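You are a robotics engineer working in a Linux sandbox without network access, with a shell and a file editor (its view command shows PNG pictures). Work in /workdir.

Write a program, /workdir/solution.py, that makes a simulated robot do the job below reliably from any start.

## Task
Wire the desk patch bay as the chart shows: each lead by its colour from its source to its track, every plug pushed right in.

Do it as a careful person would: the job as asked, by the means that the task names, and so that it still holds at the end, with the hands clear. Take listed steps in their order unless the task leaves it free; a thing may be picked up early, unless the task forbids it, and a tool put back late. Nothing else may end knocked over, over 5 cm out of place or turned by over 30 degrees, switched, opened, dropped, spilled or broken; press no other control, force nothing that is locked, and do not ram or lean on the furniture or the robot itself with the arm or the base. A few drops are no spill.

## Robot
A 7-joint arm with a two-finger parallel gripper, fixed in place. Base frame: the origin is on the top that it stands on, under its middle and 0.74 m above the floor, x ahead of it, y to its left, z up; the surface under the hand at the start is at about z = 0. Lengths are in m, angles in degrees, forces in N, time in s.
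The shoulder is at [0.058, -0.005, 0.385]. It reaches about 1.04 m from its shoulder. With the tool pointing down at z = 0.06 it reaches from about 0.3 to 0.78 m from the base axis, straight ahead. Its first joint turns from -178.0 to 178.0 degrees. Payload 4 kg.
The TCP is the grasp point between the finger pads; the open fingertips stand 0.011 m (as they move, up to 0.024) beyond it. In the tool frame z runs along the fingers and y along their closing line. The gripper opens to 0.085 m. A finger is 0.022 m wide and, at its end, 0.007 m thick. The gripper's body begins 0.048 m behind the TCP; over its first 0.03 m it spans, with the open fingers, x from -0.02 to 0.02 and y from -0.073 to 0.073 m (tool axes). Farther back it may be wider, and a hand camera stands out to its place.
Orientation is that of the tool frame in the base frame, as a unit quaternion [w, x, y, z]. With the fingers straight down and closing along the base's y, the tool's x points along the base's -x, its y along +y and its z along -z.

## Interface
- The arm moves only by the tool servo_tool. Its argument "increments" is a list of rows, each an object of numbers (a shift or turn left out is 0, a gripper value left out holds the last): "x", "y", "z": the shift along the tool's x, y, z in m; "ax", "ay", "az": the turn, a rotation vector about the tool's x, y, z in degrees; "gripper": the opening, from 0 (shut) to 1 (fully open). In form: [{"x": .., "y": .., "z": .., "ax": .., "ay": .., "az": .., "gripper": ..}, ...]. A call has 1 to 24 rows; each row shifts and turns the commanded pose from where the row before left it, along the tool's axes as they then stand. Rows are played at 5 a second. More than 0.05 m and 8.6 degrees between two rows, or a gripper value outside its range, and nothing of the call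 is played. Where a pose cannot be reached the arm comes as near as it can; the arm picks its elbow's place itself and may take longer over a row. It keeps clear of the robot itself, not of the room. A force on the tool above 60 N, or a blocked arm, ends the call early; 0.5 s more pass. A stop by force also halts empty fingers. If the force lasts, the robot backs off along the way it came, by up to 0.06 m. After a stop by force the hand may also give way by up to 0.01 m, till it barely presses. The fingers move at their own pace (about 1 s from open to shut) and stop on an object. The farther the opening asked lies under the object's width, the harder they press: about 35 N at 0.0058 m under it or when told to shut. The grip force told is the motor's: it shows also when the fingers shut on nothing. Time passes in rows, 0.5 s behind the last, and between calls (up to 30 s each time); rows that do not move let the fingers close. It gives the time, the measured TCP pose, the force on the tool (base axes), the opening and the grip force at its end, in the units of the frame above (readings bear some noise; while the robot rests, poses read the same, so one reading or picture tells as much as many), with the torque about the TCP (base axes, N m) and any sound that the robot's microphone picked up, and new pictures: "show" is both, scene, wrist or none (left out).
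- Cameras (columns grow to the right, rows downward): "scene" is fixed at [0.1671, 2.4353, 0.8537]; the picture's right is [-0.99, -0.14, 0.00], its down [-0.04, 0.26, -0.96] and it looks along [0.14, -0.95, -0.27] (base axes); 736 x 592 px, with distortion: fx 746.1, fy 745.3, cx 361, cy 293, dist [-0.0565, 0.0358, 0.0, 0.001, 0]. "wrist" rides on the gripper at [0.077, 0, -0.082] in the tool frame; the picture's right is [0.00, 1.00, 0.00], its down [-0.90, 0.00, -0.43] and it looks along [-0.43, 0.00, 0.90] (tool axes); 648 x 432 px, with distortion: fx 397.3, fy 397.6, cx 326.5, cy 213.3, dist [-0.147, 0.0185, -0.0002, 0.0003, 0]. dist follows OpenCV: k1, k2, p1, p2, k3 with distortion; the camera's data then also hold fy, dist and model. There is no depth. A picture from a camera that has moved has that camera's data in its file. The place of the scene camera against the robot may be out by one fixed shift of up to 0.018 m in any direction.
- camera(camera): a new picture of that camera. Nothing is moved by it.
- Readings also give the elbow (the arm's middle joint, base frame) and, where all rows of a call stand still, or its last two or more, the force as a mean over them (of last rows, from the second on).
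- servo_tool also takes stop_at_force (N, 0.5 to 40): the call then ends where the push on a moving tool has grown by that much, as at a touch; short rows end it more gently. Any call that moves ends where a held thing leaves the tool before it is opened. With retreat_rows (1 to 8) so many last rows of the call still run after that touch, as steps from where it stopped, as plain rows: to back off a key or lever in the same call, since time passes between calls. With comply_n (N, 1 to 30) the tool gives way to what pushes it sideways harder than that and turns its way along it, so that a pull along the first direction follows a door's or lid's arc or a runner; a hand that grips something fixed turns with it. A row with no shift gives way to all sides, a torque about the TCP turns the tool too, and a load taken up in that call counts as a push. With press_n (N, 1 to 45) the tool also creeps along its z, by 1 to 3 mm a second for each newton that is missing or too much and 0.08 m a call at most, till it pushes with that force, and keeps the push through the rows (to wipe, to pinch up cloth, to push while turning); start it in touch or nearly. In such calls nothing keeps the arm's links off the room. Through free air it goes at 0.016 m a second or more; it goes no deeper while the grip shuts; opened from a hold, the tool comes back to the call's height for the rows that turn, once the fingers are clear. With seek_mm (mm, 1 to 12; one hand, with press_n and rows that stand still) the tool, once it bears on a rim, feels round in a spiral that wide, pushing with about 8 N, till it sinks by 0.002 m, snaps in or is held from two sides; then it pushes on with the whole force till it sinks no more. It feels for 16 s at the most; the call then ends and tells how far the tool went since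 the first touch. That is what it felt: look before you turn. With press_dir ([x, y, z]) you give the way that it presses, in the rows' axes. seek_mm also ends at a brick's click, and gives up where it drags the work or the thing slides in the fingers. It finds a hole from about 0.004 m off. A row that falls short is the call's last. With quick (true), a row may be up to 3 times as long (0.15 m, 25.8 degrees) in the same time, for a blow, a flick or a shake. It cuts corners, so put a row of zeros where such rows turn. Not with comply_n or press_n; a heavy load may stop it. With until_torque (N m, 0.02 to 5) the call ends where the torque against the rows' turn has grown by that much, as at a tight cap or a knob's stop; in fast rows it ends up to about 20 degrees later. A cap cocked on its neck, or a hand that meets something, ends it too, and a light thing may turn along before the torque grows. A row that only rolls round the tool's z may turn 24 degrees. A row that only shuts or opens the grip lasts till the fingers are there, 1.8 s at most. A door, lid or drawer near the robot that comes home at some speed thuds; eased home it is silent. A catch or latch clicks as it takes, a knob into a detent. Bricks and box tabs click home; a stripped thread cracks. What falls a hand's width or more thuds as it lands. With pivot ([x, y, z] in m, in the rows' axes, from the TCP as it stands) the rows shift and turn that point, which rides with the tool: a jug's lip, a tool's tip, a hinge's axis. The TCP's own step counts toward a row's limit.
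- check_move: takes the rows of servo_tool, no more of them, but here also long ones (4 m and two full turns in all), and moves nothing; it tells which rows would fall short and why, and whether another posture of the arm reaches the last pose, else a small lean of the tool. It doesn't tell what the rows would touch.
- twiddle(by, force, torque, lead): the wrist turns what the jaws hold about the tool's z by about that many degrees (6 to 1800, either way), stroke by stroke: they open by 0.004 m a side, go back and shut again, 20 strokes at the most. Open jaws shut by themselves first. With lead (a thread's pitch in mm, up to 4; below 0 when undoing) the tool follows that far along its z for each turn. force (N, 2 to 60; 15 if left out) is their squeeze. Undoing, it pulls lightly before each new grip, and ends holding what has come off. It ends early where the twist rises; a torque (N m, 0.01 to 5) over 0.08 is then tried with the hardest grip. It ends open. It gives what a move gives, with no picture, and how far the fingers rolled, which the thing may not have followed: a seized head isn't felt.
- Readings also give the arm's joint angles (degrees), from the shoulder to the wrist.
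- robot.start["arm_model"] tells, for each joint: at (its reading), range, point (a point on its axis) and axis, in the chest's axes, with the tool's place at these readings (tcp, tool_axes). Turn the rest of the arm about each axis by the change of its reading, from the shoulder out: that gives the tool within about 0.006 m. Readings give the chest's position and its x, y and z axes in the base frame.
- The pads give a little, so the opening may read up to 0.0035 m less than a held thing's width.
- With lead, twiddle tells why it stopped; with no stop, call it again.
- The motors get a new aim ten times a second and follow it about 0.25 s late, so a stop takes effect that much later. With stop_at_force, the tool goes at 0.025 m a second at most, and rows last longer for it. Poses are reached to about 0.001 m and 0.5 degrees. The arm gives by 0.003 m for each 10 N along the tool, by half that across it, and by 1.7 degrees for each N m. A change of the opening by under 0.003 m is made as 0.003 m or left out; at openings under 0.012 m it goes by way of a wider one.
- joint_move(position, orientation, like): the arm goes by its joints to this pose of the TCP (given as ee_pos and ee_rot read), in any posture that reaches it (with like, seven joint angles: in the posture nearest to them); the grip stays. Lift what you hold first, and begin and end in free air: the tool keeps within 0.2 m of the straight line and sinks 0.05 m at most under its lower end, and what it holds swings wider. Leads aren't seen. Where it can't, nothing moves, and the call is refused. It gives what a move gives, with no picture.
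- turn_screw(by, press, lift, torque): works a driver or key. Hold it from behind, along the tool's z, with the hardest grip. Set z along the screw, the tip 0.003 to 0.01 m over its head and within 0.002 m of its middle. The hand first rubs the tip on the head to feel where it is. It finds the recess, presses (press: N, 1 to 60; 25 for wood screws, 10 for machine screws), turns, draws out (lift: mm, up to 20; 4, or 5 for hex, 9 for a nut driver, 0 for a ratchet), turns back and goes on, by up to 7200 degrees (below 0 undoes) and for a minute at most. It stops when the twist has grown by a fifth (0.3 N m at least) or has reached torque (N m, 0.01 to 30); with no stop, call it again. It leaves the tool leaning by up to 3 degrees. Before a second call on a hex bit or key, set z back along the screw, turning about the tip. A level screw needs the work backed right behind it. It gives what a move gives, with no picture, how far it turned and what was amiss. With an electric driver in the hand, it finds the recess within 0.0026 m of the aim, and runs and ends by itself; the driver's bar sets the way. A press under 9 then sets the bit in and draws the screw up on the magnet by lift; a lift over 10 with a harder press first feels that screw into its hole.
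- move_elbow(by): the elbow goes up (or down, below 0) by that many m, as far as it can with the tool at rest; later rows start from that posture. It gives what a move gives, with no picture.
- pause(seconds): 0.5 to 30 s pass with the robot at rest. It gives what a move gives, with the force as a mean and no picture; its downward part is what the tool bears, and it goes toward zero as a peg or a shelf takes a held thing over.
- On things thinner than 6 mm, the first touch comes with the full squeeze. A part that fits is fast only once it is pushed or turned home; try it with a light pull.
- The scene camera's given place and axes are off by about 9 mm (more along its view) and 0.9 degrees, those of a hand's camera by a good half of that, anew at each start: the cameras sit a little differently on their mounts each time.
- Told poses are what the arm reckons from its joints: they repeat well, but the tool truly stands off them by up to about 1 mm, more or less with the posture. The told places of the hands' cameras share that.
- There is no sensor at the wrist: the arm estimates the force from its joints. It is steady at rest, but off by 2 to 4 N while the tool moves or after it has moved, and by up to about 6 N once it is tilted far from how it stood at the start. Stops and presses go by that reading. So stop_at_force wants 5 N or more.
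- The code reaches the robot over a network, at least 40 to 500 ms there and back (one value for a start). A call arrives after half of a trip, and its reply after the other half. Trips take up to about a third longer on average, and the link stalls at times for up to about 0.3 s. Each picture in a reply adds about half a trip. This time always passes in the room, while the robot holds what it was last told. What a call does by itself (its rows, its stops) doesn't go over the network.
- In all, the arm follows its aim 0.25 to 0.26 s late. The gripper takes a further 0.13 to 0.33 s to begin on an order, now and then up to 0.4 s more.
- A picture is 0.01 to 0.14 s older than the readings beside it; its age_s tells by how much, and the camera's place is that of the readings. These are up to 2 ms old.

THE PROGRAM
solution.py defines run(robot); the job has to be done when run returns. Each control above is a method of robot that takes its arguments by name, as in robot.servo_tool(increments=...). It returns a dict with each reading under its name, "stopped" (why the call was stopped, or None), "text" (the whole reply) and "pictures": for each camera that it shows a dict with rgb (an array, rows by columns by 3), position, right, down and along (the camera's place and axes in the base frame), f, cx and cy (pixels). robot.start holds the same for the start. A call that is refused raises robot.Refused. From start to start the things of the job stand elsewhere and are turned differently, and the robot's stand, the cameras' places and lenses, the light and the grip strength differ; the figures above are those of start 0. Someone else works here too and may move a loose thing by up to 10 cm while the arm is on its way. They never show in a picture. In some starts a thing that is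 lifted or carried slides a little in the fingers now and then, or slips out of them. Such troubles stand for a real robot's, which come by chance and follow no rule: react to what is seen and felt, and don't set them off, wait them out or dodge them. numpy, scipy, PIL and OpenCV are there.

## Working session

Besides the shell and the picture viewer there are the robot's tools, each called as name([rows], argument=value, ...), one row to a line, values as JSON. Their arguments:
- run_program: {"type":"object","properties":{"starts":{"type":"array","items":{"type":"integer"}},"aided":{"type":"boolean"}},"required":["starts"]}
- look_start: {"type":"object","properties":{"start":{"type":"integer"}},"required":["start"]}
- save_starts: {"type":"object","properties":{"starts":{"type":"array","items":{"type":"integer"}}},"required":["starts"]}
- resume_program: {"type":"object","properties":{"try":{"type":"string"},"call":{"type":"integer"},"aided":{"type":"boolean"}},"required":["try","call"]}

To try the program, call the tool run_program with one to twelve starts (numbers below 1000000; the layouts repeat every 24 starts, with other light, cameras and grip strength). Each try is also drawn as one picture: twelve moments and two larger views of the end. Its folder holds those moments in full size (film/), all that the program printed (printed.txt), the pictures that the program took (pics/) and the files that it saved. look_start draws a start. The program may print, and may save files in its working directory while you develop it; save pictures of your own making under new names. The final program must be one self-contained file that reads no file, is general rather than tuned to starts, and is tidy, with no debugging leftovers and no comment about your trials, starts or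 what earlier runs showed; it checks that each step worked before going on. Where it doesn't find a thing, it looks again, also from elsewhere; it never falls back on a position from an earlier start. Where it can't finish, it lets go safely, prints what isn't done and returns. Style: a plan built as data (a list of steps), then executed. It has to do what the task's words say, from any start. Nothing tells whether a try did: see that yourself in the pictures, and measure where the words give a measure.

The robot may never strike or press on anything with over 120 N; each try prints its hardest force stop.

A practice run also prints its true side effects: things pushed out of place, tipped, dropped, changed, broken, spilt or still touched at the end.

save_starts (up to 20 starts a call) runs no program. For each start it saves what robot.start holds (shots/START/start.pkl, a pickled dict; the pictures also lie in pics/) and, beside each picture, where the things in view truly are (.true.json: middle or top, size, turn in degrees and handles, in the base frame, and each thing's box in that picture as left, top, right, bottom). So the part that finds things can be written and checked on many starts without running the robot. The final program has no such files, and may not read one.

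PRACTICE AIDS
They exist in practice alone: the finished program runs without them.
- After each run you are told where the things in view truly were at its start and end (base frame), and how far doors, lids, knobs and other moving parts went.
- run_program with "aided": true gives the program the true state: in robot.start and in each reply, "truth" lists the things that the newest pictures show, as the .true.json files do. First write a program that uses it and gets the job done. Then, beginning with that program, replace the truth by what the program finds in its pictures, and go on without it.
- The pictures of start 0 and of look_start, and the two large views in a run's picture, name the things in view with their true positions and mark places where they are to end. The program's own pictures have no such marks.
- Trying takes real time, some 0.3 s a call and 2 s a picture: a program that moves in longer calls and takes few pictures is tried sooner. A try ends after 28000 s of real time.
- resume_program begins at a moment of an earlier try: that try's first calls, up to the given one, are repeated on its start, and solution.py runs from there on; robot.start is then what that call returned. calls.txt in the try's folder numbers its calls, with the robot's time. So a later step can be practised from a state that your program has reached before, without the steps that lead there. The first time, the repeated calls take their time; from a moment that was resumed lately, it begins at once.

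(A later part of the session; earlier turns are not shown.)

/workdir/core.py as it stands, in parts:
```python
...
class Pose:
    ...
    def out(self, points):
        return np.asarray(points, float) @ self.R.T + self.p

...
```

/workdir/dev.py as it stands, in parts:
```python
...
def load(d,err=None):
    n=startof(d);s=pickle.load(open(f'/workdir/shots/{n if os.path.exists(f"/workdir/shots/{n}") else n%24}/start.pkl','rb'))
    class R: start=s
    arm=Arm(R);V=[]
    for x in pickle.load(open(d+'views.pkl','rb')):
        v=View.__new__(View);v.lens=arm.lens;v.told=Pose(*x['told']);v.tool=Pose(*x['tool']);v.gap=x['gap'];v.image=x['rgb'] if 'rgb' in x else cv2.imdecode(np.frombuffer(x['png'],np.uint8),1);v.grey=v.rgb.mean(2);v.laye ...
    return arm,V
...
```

```bash
cd /workdir && cat src/i_job.py | sed -n 330,620p
```

```text
                    self.arm.servo([{}] * 12)
                    self.measure_held(2.0)
                    self.last_seen[colour] = rest.middle
                    self.arm.move(path[1:], step=0.015, angle=6)
                    return self.insert(ends[0], facing)
            raise Halted(f"there is no way to the {colour} lead's first socket")
        raise Halted(f"the {colour} plugs can't be gripped")

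    def second_end(self, colour):
        """Takes a lead's other plug over to its socket, by way of a better place if it lies awkwardly."""
        ends = self.ends(colour)
        for slack in (8, 14, 50):
            (plug, *_), views = self.find(colour)
            plans = self.planner.to_second(plug, views, ends)
            limit = min(self.planner.rest_costs(ends).values()) + slack
            if self.carry_over(colour, [plan for plan in plans if plan[0] < limit], views):
                return
            if self.planner.tried_rests and self.roll_over(colour, plug, views):
                return
            if not self.straighten(colour, plug, views):
                if self.carry_over(colour, plans, views):
                    return
                break
        raise Halted(f"the second {colour} plug can't be gripped")

    def carry_over(self, colour, plans, views):
        """Puts a lead's second plug in by the first of the plans that the arm can do."""
        for _, planned, facing, path in plans:
            if self.take(colour, planned, views, [*path, path[-1] + UP * -0.04]):
                self.cross(colour, planned, facing, path)
                return True
        return False

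    def roll_over(self, colour, plug, views):
        """Puts in a second plug that springs away when it is let go: the grip is slanted without opening it."""
        rolls = self.planner.rolls(plug, views, self.ends(colour))
        for steep, roll, (_, planned, facing, path) in itertools.islice(rolls, 4):
            grip = self.take(colour, steep, views, [*roll, *path])
            if grip:
                self.arm.move(roll[:-4], step=0.02, angle=6)
                free = self.arm.force
                self.arm.move(roll[-4:], step=0.005, angle=5)
                self.push((14, 22), free)
                grip.held, grip.angle = planned.held, planned.angle
                self.cross(colour, planned, facing, path)
                return True
        return False

    def cross(self, colour, planned, facing, path):
        """Carries the held second plug to its socket, on a path that is fitted to how it is held, and puts it in."""
        arm, ends = self.arm, self.ends(colour)
        arm.move(path[:1], step=0.015)
        held = self.measure_held(4.0)
        final = self.planner.refaced(ends[1], held, facing)
        others = (path for _, path in self.planner.crossings(planned, ends, facing))
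        for path in itertools.chain([path], others) if final is not None else ():
            change = upright(planned.held, facing, UP).inverse() @ upright(held, final, UP)
            path = path[1:-4] + [pose @ change for pose in path[-4:]]
            if arm.joints.track(arm.angles, [arm.pose, *path, path[-1] + UP * -0.04]):
                arm.move(path, step=0.02, angle=6)
                return self.insert(ends[1], final)
        self.planner.tried_entries.append((ends[1], facing))
        raise Halted(f"there is no way to the {colour} lead's second socket")

    def straighten(self, colour, plug, views):
        """Takes a lead's second plug, or the cable near it, any way it can and lays it at a rest."""
        grips = self.planner.any_grips([plug], self.trace(colour, [plug], views), views, tethered=True)
        for grip in grips[:4] + grips[4:100:6]:
            paths = self.planner.returns(grip.pose, grip, self.ends(colour))
            paths = [path for path in paths[:4] + paths[4:16:3]
                     if self.arm.joints.manage([grip.before, grip.pose, *path])]
            if paths and self.take(colour, grip, views, paths[0]):
                self.lay_back(colour, paths)
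                return True
        return False

    def press(self, force, **options):
        """Pushes straight down with a force."""
        down = (-UP @ self.arm.pose.R).tolist()
        self.arm.servo([{}] * 10, press_n=min(force, 45.0), press_dir=down, **options)

    def push(self, forces, free):
        """Pushes down harder and harder, giving way sideways in between; the height that it got to."""
        for force in forces:
            self.arm.shift(flat(self.arm.force - free) / 3000)
            self.press(force + free[2])
        height = self.arm.pose.p[2]
        self.ease_off(free)
        return height

    def ease_off(self, free):
        for _ in range(5):
            load = self.arm.force - free
            if load[2] < 4:
                return
            self.arm.shift(load / 2500)

    def aim(self, socket, facing, known, doubt):
        """Brings the held plug's tip over a socket, by pictures of both; returns the socket's mouth.

        Where the pictures keep differing a little, it goes by the mean of the last two.
        """
        arm, grip = self.arm, self.holding[1]
        for slack, last in ((3, False), (3, False), (4, False), (8, True)):
            before, held = grip.held, self.measure_held(doubt, known)
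            mouth, view = self.bay.out(SOCKETS[socket]), self.views[-1]
            pixel = ring_centre(view, self.bay, SOCKETS[socket], 0.003)
            if pixel is not None:
                ray = unit(view.rays(pixel))
                mouth = view.camera.p + ray * ((mouth - view.camera.p) @ ray)
            hover = upright(held, facing, mouth + UP * HOVER)
            settled = max(1000 * np.linalg.norm(hover.p - arm.pose.p), hover.angle_to(arm.pose)) < slack
            if last:
                grip.held = Plug((before.middle + held.middle) / 2, before.way + held.way)
            arm.move([upright(grip.held, facing, mouth + UP * HOVER)], step=0.006, angle=4)
            if settled:
                return mouth
        raise Halted("the plug can't be made out between the fingers")

    def clear_socket(self, socket, facing, known, doubt):
        """Aims at a socket, and pushes cables off it by a circle with the plug's tip; returns its mouth."""
        mouth = self.aim(socket, facing, known, doubt)
        for radius in (0.0105, 0.018) if self.room.pegs else ():
            low = upright(self.holding[1].held, facing, mouth + UP * 0.0015)
            circle = [low + way * radius for way in heading(bearing(facing) + np.arange(0.0, 400.0, 30.0))]
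            self.arm.move([low, *circle, low + UP * (HOVER - 0.0015)], step=0.006)
            mouth = self.aim(socket, facing, known, doubt)
            if not self.sight.littered(self.views[-1], [*self.room.cords, *self.room.tethers], mouth):
                break
        return mouth

    def enter(self, facing, mouth):
        """Pushes the held plug into a socket, feeling for it if need be; the height that it got to, or None."""
        arm, held = self.arm, self.holding[1].held
        entry = upright(held, facing, mouth + UP * 0.003)
        arm.move([entry], step=0.006)
        arm.move([entry])
        free = arm.force
        arm.shift(UP * -0.012, 0.003, stop_at_force=6)
        if arm.pose.p[2] > entry.p[2] - 0.009:
            self.press(10, seek_mm=5)
        if arm.pose.p[2] < entry.p[2] - 0.009:
            height = self.push((14, 23), free)
            now = in_hand(self.look(), held, 2.0) if height > entry.p[2] - 0.018 else held
            if max(map(np.linalg.norm, (flat(arm.pose.p - entry.p), now.at(TIP) - held.at(TIP)))) < 0.011:
                return height
        self.ease_off(free)
        arm.move([arm.pose + UP * (entry.p[2] - arm.pose.p[2]), entry + UP * (HOVER - 0.003)], step=0.006)
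        return None

    def insert(self, socket, facing):
        """Puts the held plug in. Its tip hardly shows against the bay, so the look before counts most."""
        colour, grip = self.holding
        known = grip.held
        self.planner.tried_entries.append((socket, facing))
        for approach, doubt in ((self.clear_socket, 1.0), (self.aim, 3.0), (self.aim, 0.5)):
            mouth = approach(socket, facing, known, doubt)
            height = self.enter(facing, mouth)
            if height is not None:
                break
        else:
            raise Halted(f"the {colour} plug did not find its socket")
        self.holding = None
        self.room.pegs[socket] = mouth + PEG
        self.proud[socket] = upright(grip.held, facing, mouth - UP * SHAFT)
        self.planner.tried_rests.clear()
        self.push_home(colour, socket, height - self.proud[socket].p[2] - 0.001)

    def push_home(self, colour, socket, least=0.0):
        """Pushes a standing plug down by its shoulder, until it is seen or felt to be home.

        least is how far it stands out at the least, by the height at which the last push ended.
        """
        arm, mouth, R = self.arm, self.room.pegs[socket][0], self.proud[socket].R
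        foot = Pose(mouth - R @ CORNER, R)
        arm.open_to(RELEASE)
        for count, force in enumerate((29, 33, 42, 44, None)):
            proud = self.sight.stands_proud(self.look(), colour, mouth)
            if proud is None:
                proud = self.feel(socket, foot) or 0.002 * (count < 3)
            if count and proud < 0.001 and (least < 0.001 or count > 2):
                del self.proud[socket]
                self.let_go()
                return self.survey_the_cables()
            if force is None:
                raise Halted(f"the {colour} plug did not go home")
            if count and abs(proud - 2 * CABLE_RADIUS) < 0.0018:
                self.comb(foot)
            self.pinch_over(foot, max(proud, least + 0.002 * (least > 0.001)) + 0.001)
            least = self.push((0.6 * force, force), arm.force) - foot.p[2] - SHOULDER - 0.006
            arm.open_to(RELEASE)

    def pinch_over(self, foot, proud):
        """Shuts the fingers just over the shoulder of a plug that stands so far out of its socket."""
        above = foot + UP * (SHOULDER + proud + 0.002)
        self.arm.move([self.arm.pose + UP * 0.005, above], step=0.01)
        self.arm.move([above])
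        return self.arm.open_to(0.0)["finger_gap"]

    def feel(self, socket, foot):
        """How far a plug stands out of its socket, roughly, by where the fingers find its boot."""
        for proud in (0.0, 0.005, 0.011, 0.017, 0.022):
            gap = self.pinch_over(foot, proud)
            self.arm.open_to(RELEASE)
            if gap < 0.004 and not proud:
                del self.room.pegs[socket], self.proud[socket]
                raise Halted("the socket is empty")
            if gap < 0.0105:
                break
        return proud

    def comb(self, foot):
        """Scrapes the fingertips away from a plug's foot, to draw out a cable from under its collar."""
        arm, ahead = self.arm, unit(flat(foot.R[:, 2]))
        for way, gap in ((ahead, RELEASE), (-ahead, RELEASE), (ahead / 5, 0.04)):
            arm.open_to(0.017)
            arm.move([foot + (UP * 0.01 - way * 0.004)], step=0.01)
            arm.shift(UP * -0.0095, 0.003, stop_at_force=6)
            arm.shift(way * 0.024, 0.004, stop_at_force=18)
            arm.open_to(gap)
            arm.shift(UP * 0.012)
        arm.open_to(RELEASE)

    def mend(self, colour):
        """Goes back to the plugs of a lead that stand proud, and pushes them home."""
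        for socket in self.unseated(colour):
            pose = self.proud[socket] + UP * 0.005
            way_in = [pose + (UP * 0.06 - 0.07 * pose.R[:, 2]), pose + -0.03 * pose.R[:, 2], pose]
            if not any(self.room.travel(way_in[0] + UP * rise, way_in) for rise in (0.0, 0.06, 0.12)):
                raise Halted(f"there is no way to the {colour} plug")
            self.arm.open_to(RELEASE)
            self.arm.move(way_in, step=0.01)
            self.push_home(colour, socket)

    def unseated(self, colour):
        return [socket for socket in self.ends(colour) if socket in self.proud]


# ---------------------------------------------------------------- the plan

# A step is tried while it is ready and not yet done, so many times at the most.
Step = namedtuple("Step", "title action done ready tries", defaults=(lambda: True, 2))
ROUNDS = 3
# The robot's time in seconds after which nothing is tried any more.
PATIENCE = 6000.0


def preparation(job):
    return [Step("find the patch bay", job.find_the_bay, lambda: job.bay),
            Step("read the chart", job.read_the_chart, lambda: job.wiring, lambda: job.bay),
            Step("measure the sockets", job.measure_the_bay, lambda: job.planner, lambda: job.wiring),
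            Step("look over the leads", job.survey_the_table, lambda: job.last_seen, lambda: job.planner)]


def lead_steps(job, colour):
    def has(count):
        return lambda: job.plugged(colour) >= count

    mend = Step(f"push the {colour} plugs home", partial(job.mend, colour), lambda: not job.unseated(colour))
    return [Step(f"make room for the {colour} lead", partial(job.make_room, colour), lambda: colour in job.has_room
                 or job.plugged(colour)),
            Step(f"put in the first {colour} plug", partial(job.first_end, colour), has(1), tries=5),
            mend,
            Step(f"put in the second {colour} plug", partial(job.second_end, colour), has(2), has(1), 6),
            mend]


def execute(job, plan):
    """Goes through the steps of a plan; returns those that are left undone, with the reason if there is one."""
    reasons = {}
    for step in plan * ROUNDS:
        for _ in range(step.tries):
            if step.done() or not step.ready() or job.arm.time > PATIENCE:
                break
            try:
                step.action()
            except (Halted, job.arm.robot.Refused) as error:
                reasons[step.title] = f": {error}"
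                print(f"Setback: {step.title}: {error}")
                job.recover()
    return {step.title: reasons.get(step.title, "") for step in plan if not step.done()}


def run(robot):
    job = Job(robot)
    undone = execute(job, preparation(job))
    if job.planner:
        undone = execute(job, [step for colour in job.order() for step in lead_steps(job, colour)])
    for title, reason in undone.items():
        print(f"Not done: {title}{reason}")
```

```bash
cd /workdir && cat > seq.py <<'E'
import sys,json,os,numpy as np
run,s,a,b=sys.argv[1],sys.argv[2],int(sys.argv[3]),int(sys.argv[4])
d=f'runs/{run}_start{s}/';out=[]
for l in open(d+'calls.txt'):
    n,t,_,name=l.split()[:4];n=int(n)
    if not a<=n<=b: continue
    f=d+'pics/%03d_wrist.json'%n
    if os.path.exists(f):
        j=json.load(open(f));p=np.array(j['position']);al=np.array(j['along'])
        out.append(f"\n{n} t={t} PIC cam={np.round(p,2)} along={np.round(al,2)} ")
    else: out.append({'servo_tool':'s','check_move':'c','move_elbow':'E'}.get(name,name))
print(''.join(out))
E
python3 seq.py 053 63 1 330 | cut -c1-150; cat trace.py | head -70
```

```text
scsssssscsssssscssscs
22 t=28.2 PIC cam=[0.28 0.34 0.62] along=[-0.06 -0.09 -0.99] css
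26 t=34.5 PIC cam=[0.48 0.43 0.52] along=[-0.44 -0.1  -0.89] ssc
30 t=42.4 PIC cam=[0.42 0.44 0.58] along=[ 0.29  0.01 -0.96] sc
33 t=47.8 PIC cam=[0.29 0.43 0.31] along=[-0.06  0.   -1.  ] ssc
37 t=55.2 PIC cam=[0.33 0.45 0.31] along=[-0.11 -0.19 -0.98] sEssc
43 t=67.0 PIC cam=[0.39 0.29 0.25] along=[-0.38  0.65 -0.66] ssscsss
51 t=80.8 PIC cam=[0.14 0.43 0.25] along=[ 0.72  0.11 -0.69] sscss
57 t=89.7 PIC cam=[0.29 0.44 0.31] along=[ 0.2  -0.11 -0.97] sscss
63 t=110.2 PIC cam=[0.45 0.52 0.25] along=[-0.65 -0.37 -0.67] ss
66 t=115.1 PIC cam=[0.37 0.49 0.45] along=[-0.41  0.42 -0.81] ssc
70 t=123.2 PIC cam=[0.27 0.53 0.52] along=[-0.41 -0.24 -0.88] scs
74 t=129.6 PIC cam=[0.26 0.42 0.45] along=[-0.1  -0.66 -0.75] sss
78 t=142.9 PIC cam=[0.32 0.48 0.46] along=[-0.51 -0.1  -0.85] ssc
82 t=149.4 PIC cam=[0.29 0.38 0.32] along=[-0.31 -0.54 -0.78] sc
85 t=153.4 PIC cam=[0.41 0.34 0.21] along=[-0.69 -0.4  -0.6 ] scs
89 t=158.7 PIC cam=[0.46 0.15 0.32] along=[-0.61  0.24 -0.75] css
93 t=176.9 PIC cam=[0.3  0.27 0.38] along=[-0.22 -0.   -0.97] ssssssssss
104 t=202.4 PIC cam=[0.31 0.28 0.35] along=[-0.36 -0.09 -0.93] ss
107 t=208.8 PIC cam=[0.36 0.16 0.27] along=[-0.54  0.31 -0.78] sss
111 t=217.1 PIC cam=[0.49 0.26 0.32] along=[-0.69  0.01 -0.72] sss
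115 t=223.6 PIC cam=[0.34 0.37 0.36] along=[-0.31 -0.32 -0.9 ] sssssssssssssssssssscssssss
143 t=280.4 PIC cam=[0.25 0.22 0.2 ] along=[-0.3  -0.16 -0.94] sE
146 t=286.4 PIC cam=[0.23 0.21 0.15] along=[-0.29 -0.16 -0.94] EsEs
151 t=294.4 PIC cam=[0.23 0.21 0.2 ] along=[-0.29 -0.16 -0.95] sEssssssssssssssssss
172 t=324.9 PIC cam=[0.05 0.43 0.43] along=[-0.21  0.69 -0.69] ssssssssssscss
187 t=344.4 PIC cam=[0.46 0.45 0.12] along=[-0.87  0.4  -0.3 ] cEsEssscsssc
200 t=362.7 PIC cam=[0.46 0.45 0.08] along=[-0.87  0.39 -0.3 ] Esscsscsssss
213 t=400.0 PIC cam=[0.45 0.45 0.1 ] along=[-0.87  0.4  -0.29] sssscsss
222 t=414.7 PIC cam=[0.5  0.3  0.34] along=[-0.7  0.4 -0.6] sssssss
230 t=430.0 PIC cam=[0.24 0.38 0.45] along=[-0.04  0.22 -0.97] sEs
234 t=438.7 PIC cam=[0.04 0.3  0.35] along=[ 0.53  0.48 -0.7 ] ssss
239 t=445.0 PIC cam=[0.1  0.53 0.4 ] along=[ 0.3  -0.29 -0.91] ss
242 t=451.6 PIC cam=[-0.01  0.59  0.27] along=[ 0.3  -0.29 -0.91] sss
246 t=456.1 PIC cam=[0.13 0.54 0.3 ] along=[-0.01  0.19 -0.98] sssssssssss
258 t=474.1 PIC cam=[0.15 0.59 0.2 ] along=[-0.19 -0.06 -0.98] s
260 t=476.4 PIC cam=[0.14 0.59 0.15] along=[-0.19 -0.06 -0.98] sscss
266 t=484.8 PIC cam=[0.15 0.59 0.18] along=[-0.2  -0.06 -0.98] ss
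269 t=489.5 PIC cam=[0.14 0.55 0.11] along=[ 0.97  0.01 -0.23] sscs
274 t=497.4 PIC cam=[0.14 0.55 0.11] along=[ 0.98  0.   -0.22] csscsscsscEs
287 t=542.4 PIC cam=[0.14 0.55 0.07] along=[ 0.98  0.01 -0.22] ssscsscsscs
299 t=561.3 PIC cam=[0.15 0.55 0.09] along=[ 0.98  0.   -0.22] csscEs
306 t=573.6 PIC cam=[0.03 0.56 0.34] along=[ 0.7 -0.4 -0.6] css
310 t=599.3 PIC cam=[0.21 0.46 0.45] along=[ 0.28 -0.16 -0.95] ss
313 t=603.1 PIC cam=[0.26 0.62 0.41] along=[ 0.   -0.62 -0.78] ss
316 t=607.5 PIC cam=[0.43 0.53 0.41] along=[-0.46 -0.38 -0.81] ssc
320 t=614.9 PIC cam=[0.29 0.59 0.46] along=[-0.39 -0.35 -0.85] sc
323 t=618.9 PIC cam=[0.3  0.73 0.37] along=[-0.06 -0.11 -0.99] sc
326 t=629.8 PIC cam=[0.17 0.65 0.32] along=[ 0.4   0.11 -0.91] csss

# ---- development tracing
import pickle,time,traceback,functools
LOG=open('log.txt','w')
np.set_printoptions(precision=4,suppress=True,linewidth=170)
STATE={'t':0,'calls':0,'truth':[]}
def log(*a): print('%6.1f #%d'%(STATE['t'],STATE['calls']),*a,file=LOG,flush=True)
VIEWS=[]
def short(x):
    if isinstance(x,Plug): return 'Plug(%s %s %.2f)'%(np.round(x.middle,4),np.round(x.way,2),x.score)
    if isinstance(x,Grip): return 'Grip(%s a%d%s c%.1f %s s%d)'%('cable%d'%(x.reach*100) if x.reach else '',x.angle,'f'*x.flip,x.cost,short(x.plug),x.skew)
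    if isinstance(x,Pose): return 'Pose(%s z%s)'%(np.round(x.p,3),np.round(x.R[:,2],2))
    if isinstance(x,View): return 'V%d'%x.number
    if isinstance(x,(list,tuple)): return '['+', '.join(short(y) for y in x[:3])+(' ..%d'%len(x) if len(x)>3 else '')+']'
    if isinstance(x,np.ndarray): return str(np.round(x,3))
    if isinstance(x,float): return '%.4g'%x
    return str(x)[:80]
def hook(cls,name,after=None,before=True):
    f=getattr(cls,name)
    @functools.wraps(f)
    def g(self,*a,**k):
        if before: log('>',name,*map(short,a),k or '')
        t=time.process_time()
        try: r=f(self,*a,**k)
        except Halted as e:
            if not hasattr(e,'told'):
                e.told=1;log('!',name,e);dump()
            raise
        if after: after(self,r,a,time.process_time()-t)
        return r
    setattr(cls,name,g)
def pdir(t):
    s=np.sin(np.radians(t['tilt']));return heading(np.float64(t['yaw']-90))*s-UP*np.cos(np.radians(t['tilt']))
def err(p,colour):
    T=[t for t in STATE['truth'] if t['name']==colour+' plug']
    if not T: return ''
    t=min(T,key=lambda t:np.linalg.norm(p.at(.012)-t['centre']))
    return 'err %s tilt %d/%d'%(np.round((p.at(.012)-t['centre'])*1000,1),between(p.way,-UP),t['tilt'])
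def dump():
    j=STATE.get('job')
    if not j or not j.planner: return
    h=j.holding
    pickle.dump(dict(pose=(j.arm.pose.p,j.arm.pose.R),gap=j.arm.gap,angles=j.arm.angles,pegs=j.room.pegs,cords=j.room.cords,tethers=j.room.tethers,taken=j.planner.taken,nviews=len(VIEWS),wiring=j.wiring,
        holding=h and (h[0],h[1].held.middle,h[1].held.way)),open('state%d.pkl'%STATE['calls'],'wb'))
_init=Job.__init__
def __init(s,r): _init(s,r);STATE['job']=s
Job.__init__=__init
class Spy:
    def __init__(s,r): s.r=r;s.Refused=r.Refused;s.start=r.start
    def __getattr__(s,n):
        f=getattr(s.r,n)
        def g(**k):
            STATE['calls']+=1
            try: r=f(**k)
            except s.Refused as e: log('REFUSED',n,str(e)[:300]);raise
            STATE['t']=r.get('time_s',STATE['t']);STATE['reply']=r
            if r.get('truth'): STATE['truth']=r['truth']
            if r.get('stopped'): log('STOP',r['stopped'][:70],r['ee_pos'],r['wrist_force'])
            if r.get('sound'): log('SOUND',r['sound'])
            if n=='check_move' and 'every row is in reach' not in r['text']: log('check:',r['text'][:110].replace('\n',' '))
            if n=='joint_move': log('joint_move',r['joint angles'])
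            return r
        return g
def _look(self,v,a,t): v.number=len(VIEWS);VIEWS.append(dict(told=(v.told.p,v.told.R),tool=(v.tool.p,v.tool.R),gap=v.gap,truth=[t for t in STATE['truth'] if 'plug' in t['name'] or 'lead' in t['name']],png=cv2.imencode('.png',v.image)[1].tobytes()));log('view',len(VIEWS)-1,np.round(v.camera.p,2))
hook(Arm,'look',_look,False)
for n in ('first_end','second_end','fetch','take','insert','find_the_bay','read_the_chart','survey_the_table','put_down','straighten','make_room','mend','comb'): hook(Job,n)
hook(Job,'measure_the_bay',lambda s,r,a,t:log('bay',s.bay.p,bearing(s.bay.R[:,0]),s.arm.lens.mount.p,s.wiring))
hook(Job,'press',lambda s,r,a,t:log('pressed',a,s.arm.pose.p,s.arm.force,s.arm.gap),False)
hook(Job,'checked',lambda s,r,a,t:log('checked',r and short(r.plug),err(r.plug,a[0]) if r and r.radius>.004 else ''),False)
hook(Sight,'plugs',lambda s,r,a,t:log('plugs',a[1],[short(p)+err(p,a[1]) for p in r]),False)
```

```bash
cd /workdir && python3 seq.py 053 61 600 1492 | cut -c1-130
```

```text
600 t=968.6 PIC cam=[0.37 0.31 0.13] along=[-0.65  0.65 -0.39] s
602 t=970.4 PIC cam=[0.37 0.31 0.13] along=[-0.66  0.68 -0.33] ss
605 t=974.6 PIC cam=[0.37 0.31 0.13] along=[-0.66  0.68 -0.33] ssssssssssss
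618 t=1000.1 PIC cam=[0.37 0.31 0.1 ] along=[-0.66  0.67 -0.34] ssssssssss
629 t=1014.3 PIC cam=[0.36 0.32 0.11] along=[-0.66  0.67 -0.34] ssssss
636 t=1024.7 PIC cam=[0.51 0.24 0.35] along=[-0.69  0.4  -0.6 ] ss
639 t=1028.2 PIC cam=[0.33 0.34 0.46] along=[-0.27  0.15 -0.95] ss
642 t=1033.1 PIC cam=[0.44 0.48 0.41] along=[-0.53 -0.3  -0.79] sc
645 t=1036.2 PIC cam=[0.27 0.57 0.41] along=[-0.1  -0.58 -0.81] ss
648 t=1040.0 PIC cam=[0.25 0.63 0.32] along=[-0.53 -0.3  -0.79] ssc
652 t=1046.8 PIC cam=[0.09 0.62 0.36] along=[ 0.   -0.29 -0.96] scs
656 t=1051.1 PIC cam=[0.14 0.54 0.2 ] along=[-0.04  0.26 -0.97] c
658 t=1069.6 PIC cam=[0.14 0.57 0.16] along=[-0.04  0.18 -0.98] scEs
663 t=1077.1 PIC cam=[0.15 0.55 0.18] along=[-0.04  0.25 -0.97] cssc
668 t=1084.1 PIC cam=[0.47 0.5  0.14] along=[-0.92  0.   -0.4 ] sc
671 t=1098.2 PIC cam=[0.47 0.5  0.13] along=[-0.92  0.01 -0.39] Essssssssss
683 t=1120.6 PIC cam=[0.47 0.5  0.1 ] along=[-0.92  0.   -0.39] EssEsEssss
694 t=1207.9 PIC cam=[0.46 0.5  0.12] along=[-0.92  0.01 -0.39] ssEsEsE
702 t=1218.6 PIC cam=[0.55 0.38 0.35] along=[-0.8  0.  -0.6] sss
706 t=1253.2 PIC cam=[0.34 0.38 0.46] along=[-0.31  0.   -0.95] ss
709 t=1286.2 PIC cam=[0.27 0.57 0.41] along=[-0.1  -0.58 -0.81] ss
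712 t=1319.4 PIC cam=[0.1  0.48 0.41] along=[ 0.36 -0.37 -0.86] ss
715 t=1324.0 PIC cam=[0.   0.61 0.46] along=[ 0.17 -0.49 -0.86] sss
719 t=1330.7 PIC cam=[0.19 0.24 0.27] along=[-0.01 -0.8  -0.6 ] ss
722 t=1336.5 PIC cam=[0.33 0.18 0.22] along=[-0.4  -0.69 -0.6 ] ss
725 t=1345.3 PIC cam=[0.38 0.08 0.37] along=[-0.32 -0.3  -0.9 ] ssssss
732 t=1364.0 PIC cam=[ 0.25 -0.02  0.2 ] along=[-0.36 -0.2  -0.91] s
734 t=1370.1 PIC cam=[ 0.22 -0.03  0.15] along=[-0.32 -0.18 -0.93] sscs
739 t=1377.8 PIC cam=[ 0.23 -0.03  0.2 ] along=[-0.37 -0.2  -0.91] cEsssssssssssscsscssscsscsscssEsEsscsssssscsscEsscsscsscsss
799 t=1515.9 PIC cam=[0.44 0.09 0.4 ] along=[-0.3   0.72 -0.63] ssss
804 t=1521.7 PIC cam=[0.3  0.32 0.46] along=[ 0.04  0.21 -0.98] csssscssssss
817 t=1557.5 PIC cam=[0.08 0.38 0.41] along=[ 0.58  0.09 -0.81] ssc
821 t=1563.4 PIC cam=[0.17 0.54 0.41] along=[ 0.37 -0.46 -0.81] sc
824 t=1567.7 PIC cam=[0.09 0.21 0.27] along=[ 0.47 -0.62 -0.63] sc
827 t=1571.7 PIC cam=[0.4  0.11 0.27] along=[ 0.47 -0.62 -0.63] scsscss
835 t=1601.0 PIC cam=[ 0.36 -0.1   0.29] along=[ 0.62 -0.   -0.79] sscsscs
843 t=1616.7 PIC cam=[0.21 0.52 0.52] along=[ 0.14  0.33 -0.93] ss
846 t=1620.5 PIC cam=[0.11 0.43 0.56] along=[ 0.14 -0.09 -0.99] sss
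850 t=1625.5 PIC cam=[0.09 0.32 0.46] along=[ 0.41 -0.52 -0.75] cs
853 t=1637.1 PIC cam=[0.36 0.16 0.27] along=[ 0.47 -0.62 -0.63] ss
856 t=1646.6 PIC cam=[0.49 0.02 0.36] along=[ 0.09 -0.35 -0.93] sss
860 t=1654.7 PIC cam=[ 0.5  -0.02  0.18] along=[-0.38 -0.15 -0.91] s
862 t=1656.6 PIC cam=[ 0.5  -0.02  0.12] along=[-0.39 -0.14 -0.91] ssssssssssssssssssssss
885 t=1689.0 PIC cam=[0.24 0.44 0.46] along=[-0.05 -0.12 -0.99] ss
888 t=1694.0 PIC cam=[0.46 0.38 0.41] along=[-0.62  0.01 -0.79] ss
891 t=1696.9 PIC cam=[0.37 0.55 0.41] along=[-0.31 -0.53 -0.79] ss
894 t=1699.9 PIC cam=[0.13 0.62 0.35] along=[ 0.3  -0.72 -0.63] ss
897 t=1703.2 PIC cam=[0.11 0.64 0.46] along=[ 0.   -0.54 -0.84] ss
900 t=1707.3 PIC cam=[0.23 0.8  0.36] along=[ 0.25 -0.14 -0.96] ss
903 t=1711.3 PIC cam=[0.3  0.65 0.36] along=[-0.    0.12 -0.99] ss
906 t=1715.8 PIC cam=[0.31 0.7  0.19] along=[-0.13  0.47 -0.87] s
908 t=1719.4 PIC cam=[0.3  0.74 0.15] along=[-0.13  0.43 -0.9 ] cssc
913 t=1757.8 PIC cam=[0.3  0.74 0.19] along=[-0.12  0.47 -0.88] Essss
919 t=1765.7 PIC cam=[-0.03  0.45  0.44] along=[-0.18 -0.63 -0.76] sss
923 t=1769.9 PIC cam=[0.39 0.25 0.13] along=[-0.81  0.39 -0.43] s
925 t=1779.0 PIC cam=[0.4  0.25 0.13] along=[-0.84  0.4  -0.37] ss
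928 t=1783.7 PIC cam=[0.39 0.25 0.13] along=[-0.83  0.4  -0.38] s
930 t=1789.2 PIC cam=[0.4  0.25 0.12] along=[-0.86  0.42 -0.3 ] s
932 t=1791.6 PIC cam=[0.39 0.25 0.13] along=[-0.84  0.41 -0.35] ssssssssss
943 t=1806.3 PIC cam=[0.39 0.25 0.09] along=[-0.84  0.41 -0.36] sssssssss
953 t=1819.4 PIC cam=[0.39 0.25 0.11] along=[-0.84  0.4  -0.35] sssscs
960 t=1827.2 PIC cam=[0.51 0.24 0.35] along=[-0.69  0.4  -0.6 ] cs
963 t=1831.3 PIC cam=[0.33 0.34 0.46] along=[-0.26  0.16 -0.95] cs
966 t=1835.5 PIC cam=[0.44 0.48 0.41] along=[-0.54 -0.31 -0.79] cs
969 t=1839.6 PIC cam=[0.27 0.57 0.41] along=[-0.1  -0.58 -0.81] css
973 t=1855.3 PIC cam=[0.05 0.55 0.32] along=[-0.11 -0.58 -0.81] ss
976 t=1859.1 PIC cam=[0.14 0.36 0.37] along=[ 0.01 -0.29 -0.96] sscs
981 t=1867.8 PIC cam=[0.06 0.4  0.19] along=[ 0.41 -0.32 -0.85] c
983 t=1871.6 PIC cam=[0.07 0.38 0.15] along=[ 0.41 -0.32 -0.85] scss
988 t=1878.8 PIC cam=[0.09 0.37 0.18] along=[ 0.42 -0.32 -0.85] ssc
992 t=1884.4 PIC cam=[0.47 0.37 0.12] along=[-0.91  0.26 -0.32] sc
995 t=1888.6 PIC cam=[0.47 0.37 0.12] along=[-0.93  0.26 -0.27] scsscEsssss
1007 t=1912.9 PIC cam=[0.47 0.37 0.07] along=[-0.92  0.26 -0.28] ssscsssssss
1019 t=1937.2 PIC cam=[0.46 0.37 0.1 ] along=[-0.93  0.26 -0.27] sscssc
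1026 t=1946.6 PIC cam=[0.51 0.24 0.35] along=[-0.69  0.4  -0.6 ] sc
1029 t=1962.8 PIC cam=[0.33 0.34 0.46] along=[-0.27  0.16 -0.95] ss
1032 t=1966.7 PIC cam=[0.44 0.48 0.41] along=[-0.54 -0.31 -0.79] ss
1035 t=1970.9 PIC cam=[0.27 0.57 0.41] along=[-0.09 -0.58 -0.81] ss
1038 t=1994.1 PIC cam=[0.3  0.54 0.46] along=[-0.47 -0.27 -0.84] ss
1041 t=2001.2 PIC cam=[0.28 0.64 0.36] along=[-0.34 -0.19 -0.92] ss
1044 t=2005.1 PIC cam=[0.22 0.49 0.36] along=[-0.14  0.26 -0.95] ss
1047 t=2014.6 PIC cam=[0.4  0.5  0.43] along=[-0.42  0.13 -0.9 ] ss
1050 t=2019.5 PIC cam=[0.21 0.69 0.37] along=[ 0.05 -0.36 -0.93] ss
1053 t=2022.7 PIC cam=[0.21 0.66 0.56] along=[-0.1  -0.01 -0.99] ss
1056 t=2029.1 PIC cam=[0.2  0.55 0.52] along=[-0.24 -0.4  -0.88] ss
1059 t=2033.1 PIC cam=[0.26 0.37 0.46] along=[-0.11 -0.65 -0.76] ss
1062 t=2037.3 PIC cam=[0.24 0.59 0.38] along=[-0.13 -0.1  -0.99] ss
1065 t=2042.3 PIC cam=[0.41 0.59 0.33] along=[-0.58 -0.1  -0.81] sssss
1071 t=2050.2 PIC cam=[0.11 0.64 0.16] along=[ 0.6  -0.18 -0.78] s
1073 t=2053.6 PIC cam=[0.12 0.64 0.11] along=[ 0.57 -0.17 -0.8 ] sssssssscsscsscss
1091 t=2076.4 PIC cam=[0.26 0.38 0.27] along=[-0.62  0.   -0.79] ss
1094 t=2082.4 PIC cam=[0.13 0.46 0.3 ] along=[-0.26 -0.25 -0.93] ss
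1097 t=2086.2 PIC cam=[0.1  0.41 0.2 ] along=[ 0.29 -0.05 -0.96] s
1099 t=2089.6 PIC cam=[0.12 0.41 0.15] along=[ 0.26 -0.04 -0.96] csss
1104 t=2114.6 PIC cam=[0.11 0.41 0.2 ] along=[ 0.32 -0.05 -0.94] ssssssEss
1114 t=2133.0 PIC cam=[0.15 0.27 0.38] along=[-0.72  0.59 -0.35] ss
1117 t=2139.5 PIC cam=[0.45 0.18 0.13] along=[-0.77  0.55 -0.33] s
1119 t=2146.0 PIC cam=[0.45 0.18 0.11] along=[-0.79  0.56 -0.25] sss
1123 t=2151.9 PIC cam=[0.45 0.18 0.11] along=[-0.79  0.56 -0.26] ssssssssss
1134 t=2166.5 PIC cam=[0.45 0.18 0.07] along=[-0.79  0.57 -0.24] ssssssssss
1145 t=2182.0 PIC cam=[0.44 0.19 0.1 ] along=[-0.79  0.56 -0.25] scssss
1152 t=2189.7 PIC cam=[0.51 0.24 0.35] along=[-0.69  0.4  -0.6 ] cs
1155 t=2193.9 PIC cam=[0.33 0.34 0.46] along=[-0.26  0.16 -0.95] cs
1158 t=2198.5 PIC cam=[0.44 0.48 0.41] along=[-0.54 -0.31 -0.78] cs
1161 t=2202.1 PIC cam=[0.27 0.57 0.41] along=[-0.1  -0.58 -0.81] cs
1164 t=2206.6 PIC cam=[0.13 0.49 0.32] along=[-0.1  -0.58 -0.81] cs
1167 t=2228.2 PIC cam=[0.22 0.35 0.36] along=[-0.26 -0.25 -0.93] cssc
1172 t=2236.1 PIC cam=[0.1  0.27 0.21] along=[ 0.09  0.01 -1.  ] s
1174 t=2256.2 PIC cam=[0.1  0.27 0.16] along=[ 0.1  0.  -1. ] ssss
1179 t=2266.2 PIC cam=[0.12 0.27 0.18] along=[ 0.09  0.01 -1.  ] sss
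1183 t=2270.8 PIC cam=[0.16 0.36 0.12] along=[ 0.95 -0.02 -0.33] ss
1186 t=2274.5 PIC cam=[0.16 0.35 0.12] along=[ 0.95 -0.01 -0.32] css
1190 t=2284.1 PIC cam=[0.16 0.36 0.12] along=[ 0.95 -0.02 -0.32] sssssssEss
1201 t=2313.8 PIC cam=[0.16 0.36 0.08] along=[ 0.95 -0.01 -0.32] sssssssss
1211 t=2329.2 PIC cam=[0.16 0.35 0.11] along=[ 0.95 -0.01 -0.32] ssssssssssss
1224 t=2346.9 PIC cam=[-0.    0.38  0.35] along=[ 0.8 -0.  -0.6] ss
1227 t=2349.9 PIC cam=[0.2  0.38 0.46] along=[ 0.31 -0.   -0.95] ss
1230 t=2353.8 PIC cam=[0.17 0.54 0.41] along=[ 0.37 -0.45 -0.81] cs
1233 t=2357.8 PIC cam=[0.37 0.55 0.41] along=[-0.21 -0.55 -0.8 ] css
1237 t=2362.7 PIC cam=[0.29 0.54 0.46] along=[-0.29 -0.33 -0.9 ] ss
1240 t=2366.2 PIC cam=[0.4  0.18 0.33] along=[-0.35 -0.37 -0.86] ss
1243 t=2372.2 PIC cam=[0.39 0.33 0.27] along=[-0.31 -0.72 -0.63] csscs
1249 t=2384.2 PIC cam=[0.26 0.13 0.2 ] along=[-0.27 -0.16 -0.95] E
1251 t=2418.1 PIC cam=[0.25 0.12 0.15] along=[-0.28 -0.18 -0.94] ssss
1256 t=2429.7 PIC cam=[0.25 0.12 0.2 ] along=[-0.3  -0.15 -0.94] scssssssss
1267 t=2443.5 PIC cam=[0.03 0.51 0.43] along=[-0.33 -0.64 -0.7 ] Esss
1272 t=2459.5 PIC cam=[0.32 0.13 0.12] along=[-0.32  0.9  -0.31] ss
1275 t=2466.1 PIC cam=[0.32 0.13 0.12] along=[-0.32  0.9  -0.29] ssssssssss
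1286 t=2480.1 PIC cam=[0.32 0.14 0.08] along=[-0.32  0.9  -0.29] ssssssssss
1297 t=2495.1 PIC cam=[0.32 0.14 0.11] along=[-0.32  0.9  -0.28] sssscs
1304 t=2504.0 PIC cam=[0.41 0.14 0.35] along=[-0.39  0.7  -0.6 ] cs
1307 t=2508.6 PIC cam=[0.3  0.32 0.46] along=[-0.16  0.27 -0.95] cs
1310 t=2513.2 PIC cam=[0.47 0.38 0.41] along=[-0.58  0.1  -0.81] css
1314 t=2520.3 PIC cam=[0.37 0.55 0.41] along=[-0.31 -0.54 -0.79] ss
1317 t=2526.7 PIC cam=[0.08 0.58 0.33] along=[-0.01 -0.61 -0.79] cs
1320 t=2530.7 PIC cam=[0.27 0.49 0.33] along=[-0.45 -0.38 -0.81] csscEssscs
1331 t=2547.2 PIC cam=[0.13 0.39 0.2 ] along=[-0.3   0.26 -0.92] c
1333 t=2580.8 PIC cam=[0.11 0.41 0.16] along=[-0.27  0.23 -0.94] ssss
1338 t=2586.9 PIC cam=[0.13 0.39 0.18] along=[-0.3   0.26 -0.92] sssEs
1344 t=2603.4 PIC cam=[0.47 0.3  0.15] along=[-0.86  0.01 -0.51] ss
1347 t=2609.6 PIC cam=[0.47 0.31 0.15] along=[-0.86  0.01 -0.52] cssssssssss
1359 t=2633.5 PIC cam=[0.47 0.3  0.11] along=[-0.85  0.01 -0.52] sssssssss
1369 t=2646.2 PIC cam=[0.46 0.3  0.13] along=[-0.85  0.02 -0.52] ssssss
1376 t=2655.3 PIC cam=[0.54 0.38 0.35] along=[-0.8   0.01 -0.6 ] ss
1379 t=2659.7 PIC cam=[0.34 0.38 0.46] along=[-0.31  0.   -0.95] ss
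1382 t=2662.9 PIC cam=[0.27 0.57 0.41] along=[-0.1  -0.58 -0.81] ss
1385 t=2666.7 PIC cam=[0.1  0.48 0.41] along=[ 0.36 -0.37 -0.86] scs
1389 t=2672.9 PIC cam=[0.49 0.19 0.27] along=[-0.1  -0.77 -0.63] ss
1392 t=2678.4 PIC cam=[0.49 0.01 0.31] along=[-0.1  -0.35 -0.93] cs
1395 t=2681.7 PIC cam=[0.41 0.23 0.42] along=[-0.57  0.16 -0.81] ssss
1400 t=2689.5 PIC cam=[0.14 0.46 0.33] along=[-0.5   0.13 -0.86] cs
1403 t=2692.8 PIC cam=[0.05 0.59 0.31] along=[-0.2  -0.33 -0.92] ss
1406 t=2696.8 PIC cam=[0.03 0.56 0.2 ] along=[-0.35 -0.12 -0.93] s
1408 t=2700.7 PIC cam=[0.01 0.56 0.15] along=[-0.36 -0.12 -0.93] cscs
1413 t=2706.9 PIC cam=[-0.   0.5  0.2] along=[-0.27  0.25 -0.93] ssscscsssss
1425 t=2723.6 PIC cam=[0.12 0.28 0.42] along=[-0.67  0.35 -0.65] Esc
1429 t=2729.2 PIC cam=[0.46 0.35 0.15] along=[-0.86  0.02 -0.52] ss
1432 t=2733.2 PIC cam=[0.46 0.35 0.15] along=[-0.86  0.   -0.51] scscssssscs
1444 t=2750.5 PIC cam=[0.46 0.35 0.11] along=[-0.86  0.01 -0.51] ssssscscss
1455 t=2765.3 PIC cam=[0.46 0.35 0.13] along=[-0.85  0.02 -0.52] sscscssssscscssssscEscssssscscssssscs
```

```bash
cd /workdir && grep -c -i "blocked" runs/*/printed.txt runs/*/log.txt | grep -v ":0"; grep -h "check:" runs/04[58]_start43/log.txt runs/037_start15/log.txt | cut -c1-150 | head -20; ls runs/053_start61/pics | tail -3; tail -3 runs/053_start61/calls.txt; grep -c check_move runs/053_start61/calls.txt; cat runs/048_start43/printed.txt runs/045_start43/printed.txt runs/037_start15/printed.txt | cut -c1-160; sed -n 70,140p trace.py; cat e31.py; cat build.sh
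```

```text
runs/053_start61/printed.txt:17
runs/053_start63/printed.txt:17
runs/021_start0/log.txt:1
runs/022_start0/log.txt:3
runs/023_start0/log.txt:1
runs/023_start2/log.txt:1
runs/023_start4/log.txt:4
runs/023_start5/log.txt:3
runs/023_start7/log.txt:3
runs/023_start8/log.txt:2
runs/029_start5/log.txt:1
runs/035_start2/log.txt:4
runs/037_start13/log.txt:2
runs/037_start3/log.txt:4
runs/045_start31/log.txt:4
runs/045_start43/log.txt:2
runs/045_start45/log.txt:11
runs/049_start50/log.txt:1
 387.5 #219 check: would fall short: row 9, 10, 11, 12, 13, 14, 15, 16, 17, 18, 19, 20, 21, 22, 23 (row 9: the arm would meet the
 403.9 #225 check: would fall short: row 13, 14, 15, 16, 17, 18, 19, 20, 21, 22, 23 (row 13: the arm would meet the robot's body;
 403.9 #226 check: would fall short: row 12, 13, 14, 15, 16, 17, 18, 19, 20, 21, 22, 23 (row 12: the arm would meet the robot's b
 407.0 #229 check: would fall short: row 13, 14, 15, 16, 17, 18, 19, 20, 21, 22, 23 (row 13: the arm would meet the robot's body;
 407.0 #230 check: would fall short: row 12, 13, 14, 15, 16, 17, 18, 19, 20, 21, 22, 23 (row 12: the arm would meet the robot's b
 407.0 #231 check: would fall short: row 15, 16 (row 15: the arm would meet the robot's body; short by 0.044 m and 1.0 degrees; a
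 808.9 #448 check: would fall short: row 8, 9 (row 8: the arm would meet the robot's body; short by 0.025 m and 27.0 degrees; ano
 808.9 #449 check: would fall short: row 3, 4, 5, 6, 7, 8, 9 (row 3: the arm would meet the robot's body; short by 0.022 m and 4.
 808.9 #450 check: would fall short: row 8, 9 (row 8: the arm would meet the robot's body; short by 0.056 m and 27.0 degrees; ano
 808.9 #451 check: would fall short: row 3, 4, 5, 6, 7, 8, 9 (row 3: the arm would meet the robot's body; short by 0.009 m and 1.
 808.9 #452 check: would fall short: row 8, 9 (row 8: the arm would meet the robot's body; short by 0.026 m and 27.0 degrees; ano
 808.9 #453 check: would fall short: row 8, 9 (row 8: the arm would meet the robot's body; short by 0.083 m and 23.0 degrees; ano
 808.9 #454 check: would fall short: row 3, 4, 5, 6, 7, 8, 9 (row 3: the arm would meet the robot's body; short by 0.022 m and 4.
 808.9 #455 check: would fall short: row 8, 9 (row 8: the arm would meet the robot's body; short by 0.055 m and 26.0 degrees; ano
 808.9 #456 check: would fall short: row 3, 4, 5, 6, 7, 8, 9 (row 3: the arm would meet the robot's body; short by 0.039 m and 4.
 808.9 #457 check: would fall short: row 3, 4, 5, 6, 7, 8, 9 (row 3: the arm would meet the robot's body; short by 0.008 m and 1.
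 808.9 #458 check: would fall short: row 8, 9 (row 8: the arm would meet the robot's body; short by 0.083 m and 23.0 degrees; ano
 808.9 #459 check: would fall short: row 3, 4, 5, 6, 7, 8, 9 (row 3: the arm would meet the robot's body; short by 0.039 m and 4.
 808.9 #460 check: would fall short: row 8, 9 (row 8: the arm would meet the robot's body; short by 0.023 m and 24.0 degrees; ano
 808.9 #461 check: would fall short: row 3, 4, 5, 6, 7, 8, 9 (row 3: the arm would meet the robot's body; short by 0.021 m and 4.
992_wrist.png
995_wrist.json
995_wrist.png
1490 2814.6 s servo_tool
1491 2815.2 s check_move
1492 2816.7 s servo_tool
230
Not done: push the green plugs home: the plug did not go home
Not done: push the green plugs home: the plug did not go home
hook(Sight,'plugs',lambda s,r,a,t:log('plugs',a[1],[short(p)+err(p,a[1]) for p in r]),False)
HELD=[]
def _held(s,r,a,t):
    c=s.holding[0];w=r.moved(s.arm.pose);log('in hand',short(r),s.arm.gap,err(w,c))
    HELD.append((len(VIEWS)-1,c,r.middle,r.way,[t for t in STATE['truth'] if t['name']==c+' plug']))
hook(Job,'measure_held',_held,False)
def mir(s,v): return v@s.bay.R*[s.planner.side,1,1]
def _found(s,r,a,t):
    o=[]
    for p in r[0]:
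        c=mir(s,p.middle-flat(s.bay.p));o.append('(%.3f %.3f %.3f h%d)'%(*c,bearing(mir(s,p.way))%360))
        if s.plugged(a[0]): c=mir(s,p.middle-flat(s.planner.mouth(s.ends(a[0])[0])));o.append('r%d D%d'%(np.linalg.norm(c[:2])*1000,bearing(c)%360))
    log('found',a[0],*o)
hook(Job,'find',_found,False)
TRACKS=[]
_follow=Arm.follow
def follow(s,path,*a,**k):
    q=s.angles.copy();p0=s.pose;r=_follow(s,path,*a,**k);TRACKS.append((q,[(p.p,p.R) for p in [p0,*path]],s.angles.copy(),r))
    if not r: log('fell short',s.angles)
    return r
Arm.follow=follow
def _proud(s,r,a,t):
    T=[t for t in STATE['truth'] if t['name'].endswith('plug') and np.linalg.norm(flat(t['centre']-a[2]))<.01]
    log('proud','?' if r is None else '%.1f'%(r*1000),[t['centre'][2] for t in T])
hook(Sight,'stands_proud',_proud,False)
hook(Sight,'littered',lambda s,r,a,t:r and log('littered'),False)
hook(Job,'feel',lambda s,r,a,t:log('felt',r),False)
hook(Job,'pinch_over',lambda s,r,a,t:log('pinched',r),False)
hook(Arm,'swing',lambda s,r,a,t:log('joint_move',r,np.round(a[0]),s.angles),False)
hook(Planner,'curls',lambda s,r,a,t:log('curls',r,{k:round(float(v),1) for k,v in s.rest_costs(a[0]).items()},'%.1fs'%t),False)
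deg=lambda s,v:round(bearing(v@s.bay.R*[s.side,1,1])%360)
hook(Planner,'to_second',lambda s,r,a,t:len(a)>3 or log('to second',[(round(float(x[0]),1),x[1].angle,round(bearing(x[2]@s.bay.R*[s.side,1,1])%360),round(float(x[3][3].p[2]),2)) for x in r],'%.1fs'%t),False)
hook(Room,'travel',lambda s,r,a,t:r or log('travel failed',short(a[0])),False)
hook(Planner,'to_first',lambda s,r,a,t:len(a)<4 or log('to first',a[1],[(round(float(x[0]),1),deg(s,x[1].middle-flat(s.mouth(a[0][0]))),deg(s,x[2]),int(x[3][4].p[2]*1000)) for x in r],'%.1fs'%t),False)
hook(Planner,'lanes',lambda s,r,a,t:log('lanes',len(r),short(r[:1]),'%.1fs'%t),False)
hook(Planner,'any_grips',lambda s,r,a,t:log('any grips',len(a[1]),short(r),'%.1fs'%t),False)
hook(Sight,'cable',lambda s,r,a,t:CORDS.append((a[1],r,[v.number for v in a[0]])),False)
CORDS=[]
hook(Job,'trace',lambda s,r,a,t:log('traced',[(''.join(str(int(np.clip(q.score+.5,0,9))) for q in S),int(sum(wrap(bearing(b.way)-bearing(a.way)) for a,b in zip(S[6:],S[7:])))) for S in r]),False)
hook(Job,'survey_the_cables',lambda s,r,a,t:dump(),False)
_run=run
def run(robot):
    try: _run(Spy(robot))
    except Exception: log(traceback.format_exc()[-300:])
    finally:
        pickle.dump(TRACKS,open('tracks.pkl','wb'))
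        pickle.dump((CORDS,HELD),open('cords.pkl','wb'))
        pickle.dump(VIEWS,open('views.pkl','wb'))
_order=Job.order
near=lambda s:np.hypot(*s.bay.p[:2])<.4
Job.order=lambda s:_order(s)[-1:]
_mr=Job.make_room
Job.make_room=lambda s,c:_mr(s,c) if near(s) else s.has_room.add(c)
for n in ('roll_over','cross'): hook(Job,n)
_se=Job.second_end
def second_end(s,colour):
    if near(s): return _se(s,colour)
    (plug,*_),views=s.find(colour)
    if not s.roll_over(colour,plug,views): raise Halted('no roll')
Job.second_end=second_end
STEEP=STEEP[2:]
_move=Arm.move
def move(s,path,**k):
    if k.get('angle')==5: log('free',s.force)
    r=_move(s,path,**k)
    if k.get('angle')==5: s.look();log('rolled',s.force,s.pose.p)
Arm.move=move
PATIENCE=620
#!/bin/bash
# usage: build.sh [extra files]  -> solution.py
cat src/[a-y]_*.py > core.py
cat core.py "$@" > solution.py
python3 -m py_compile solution.py
```

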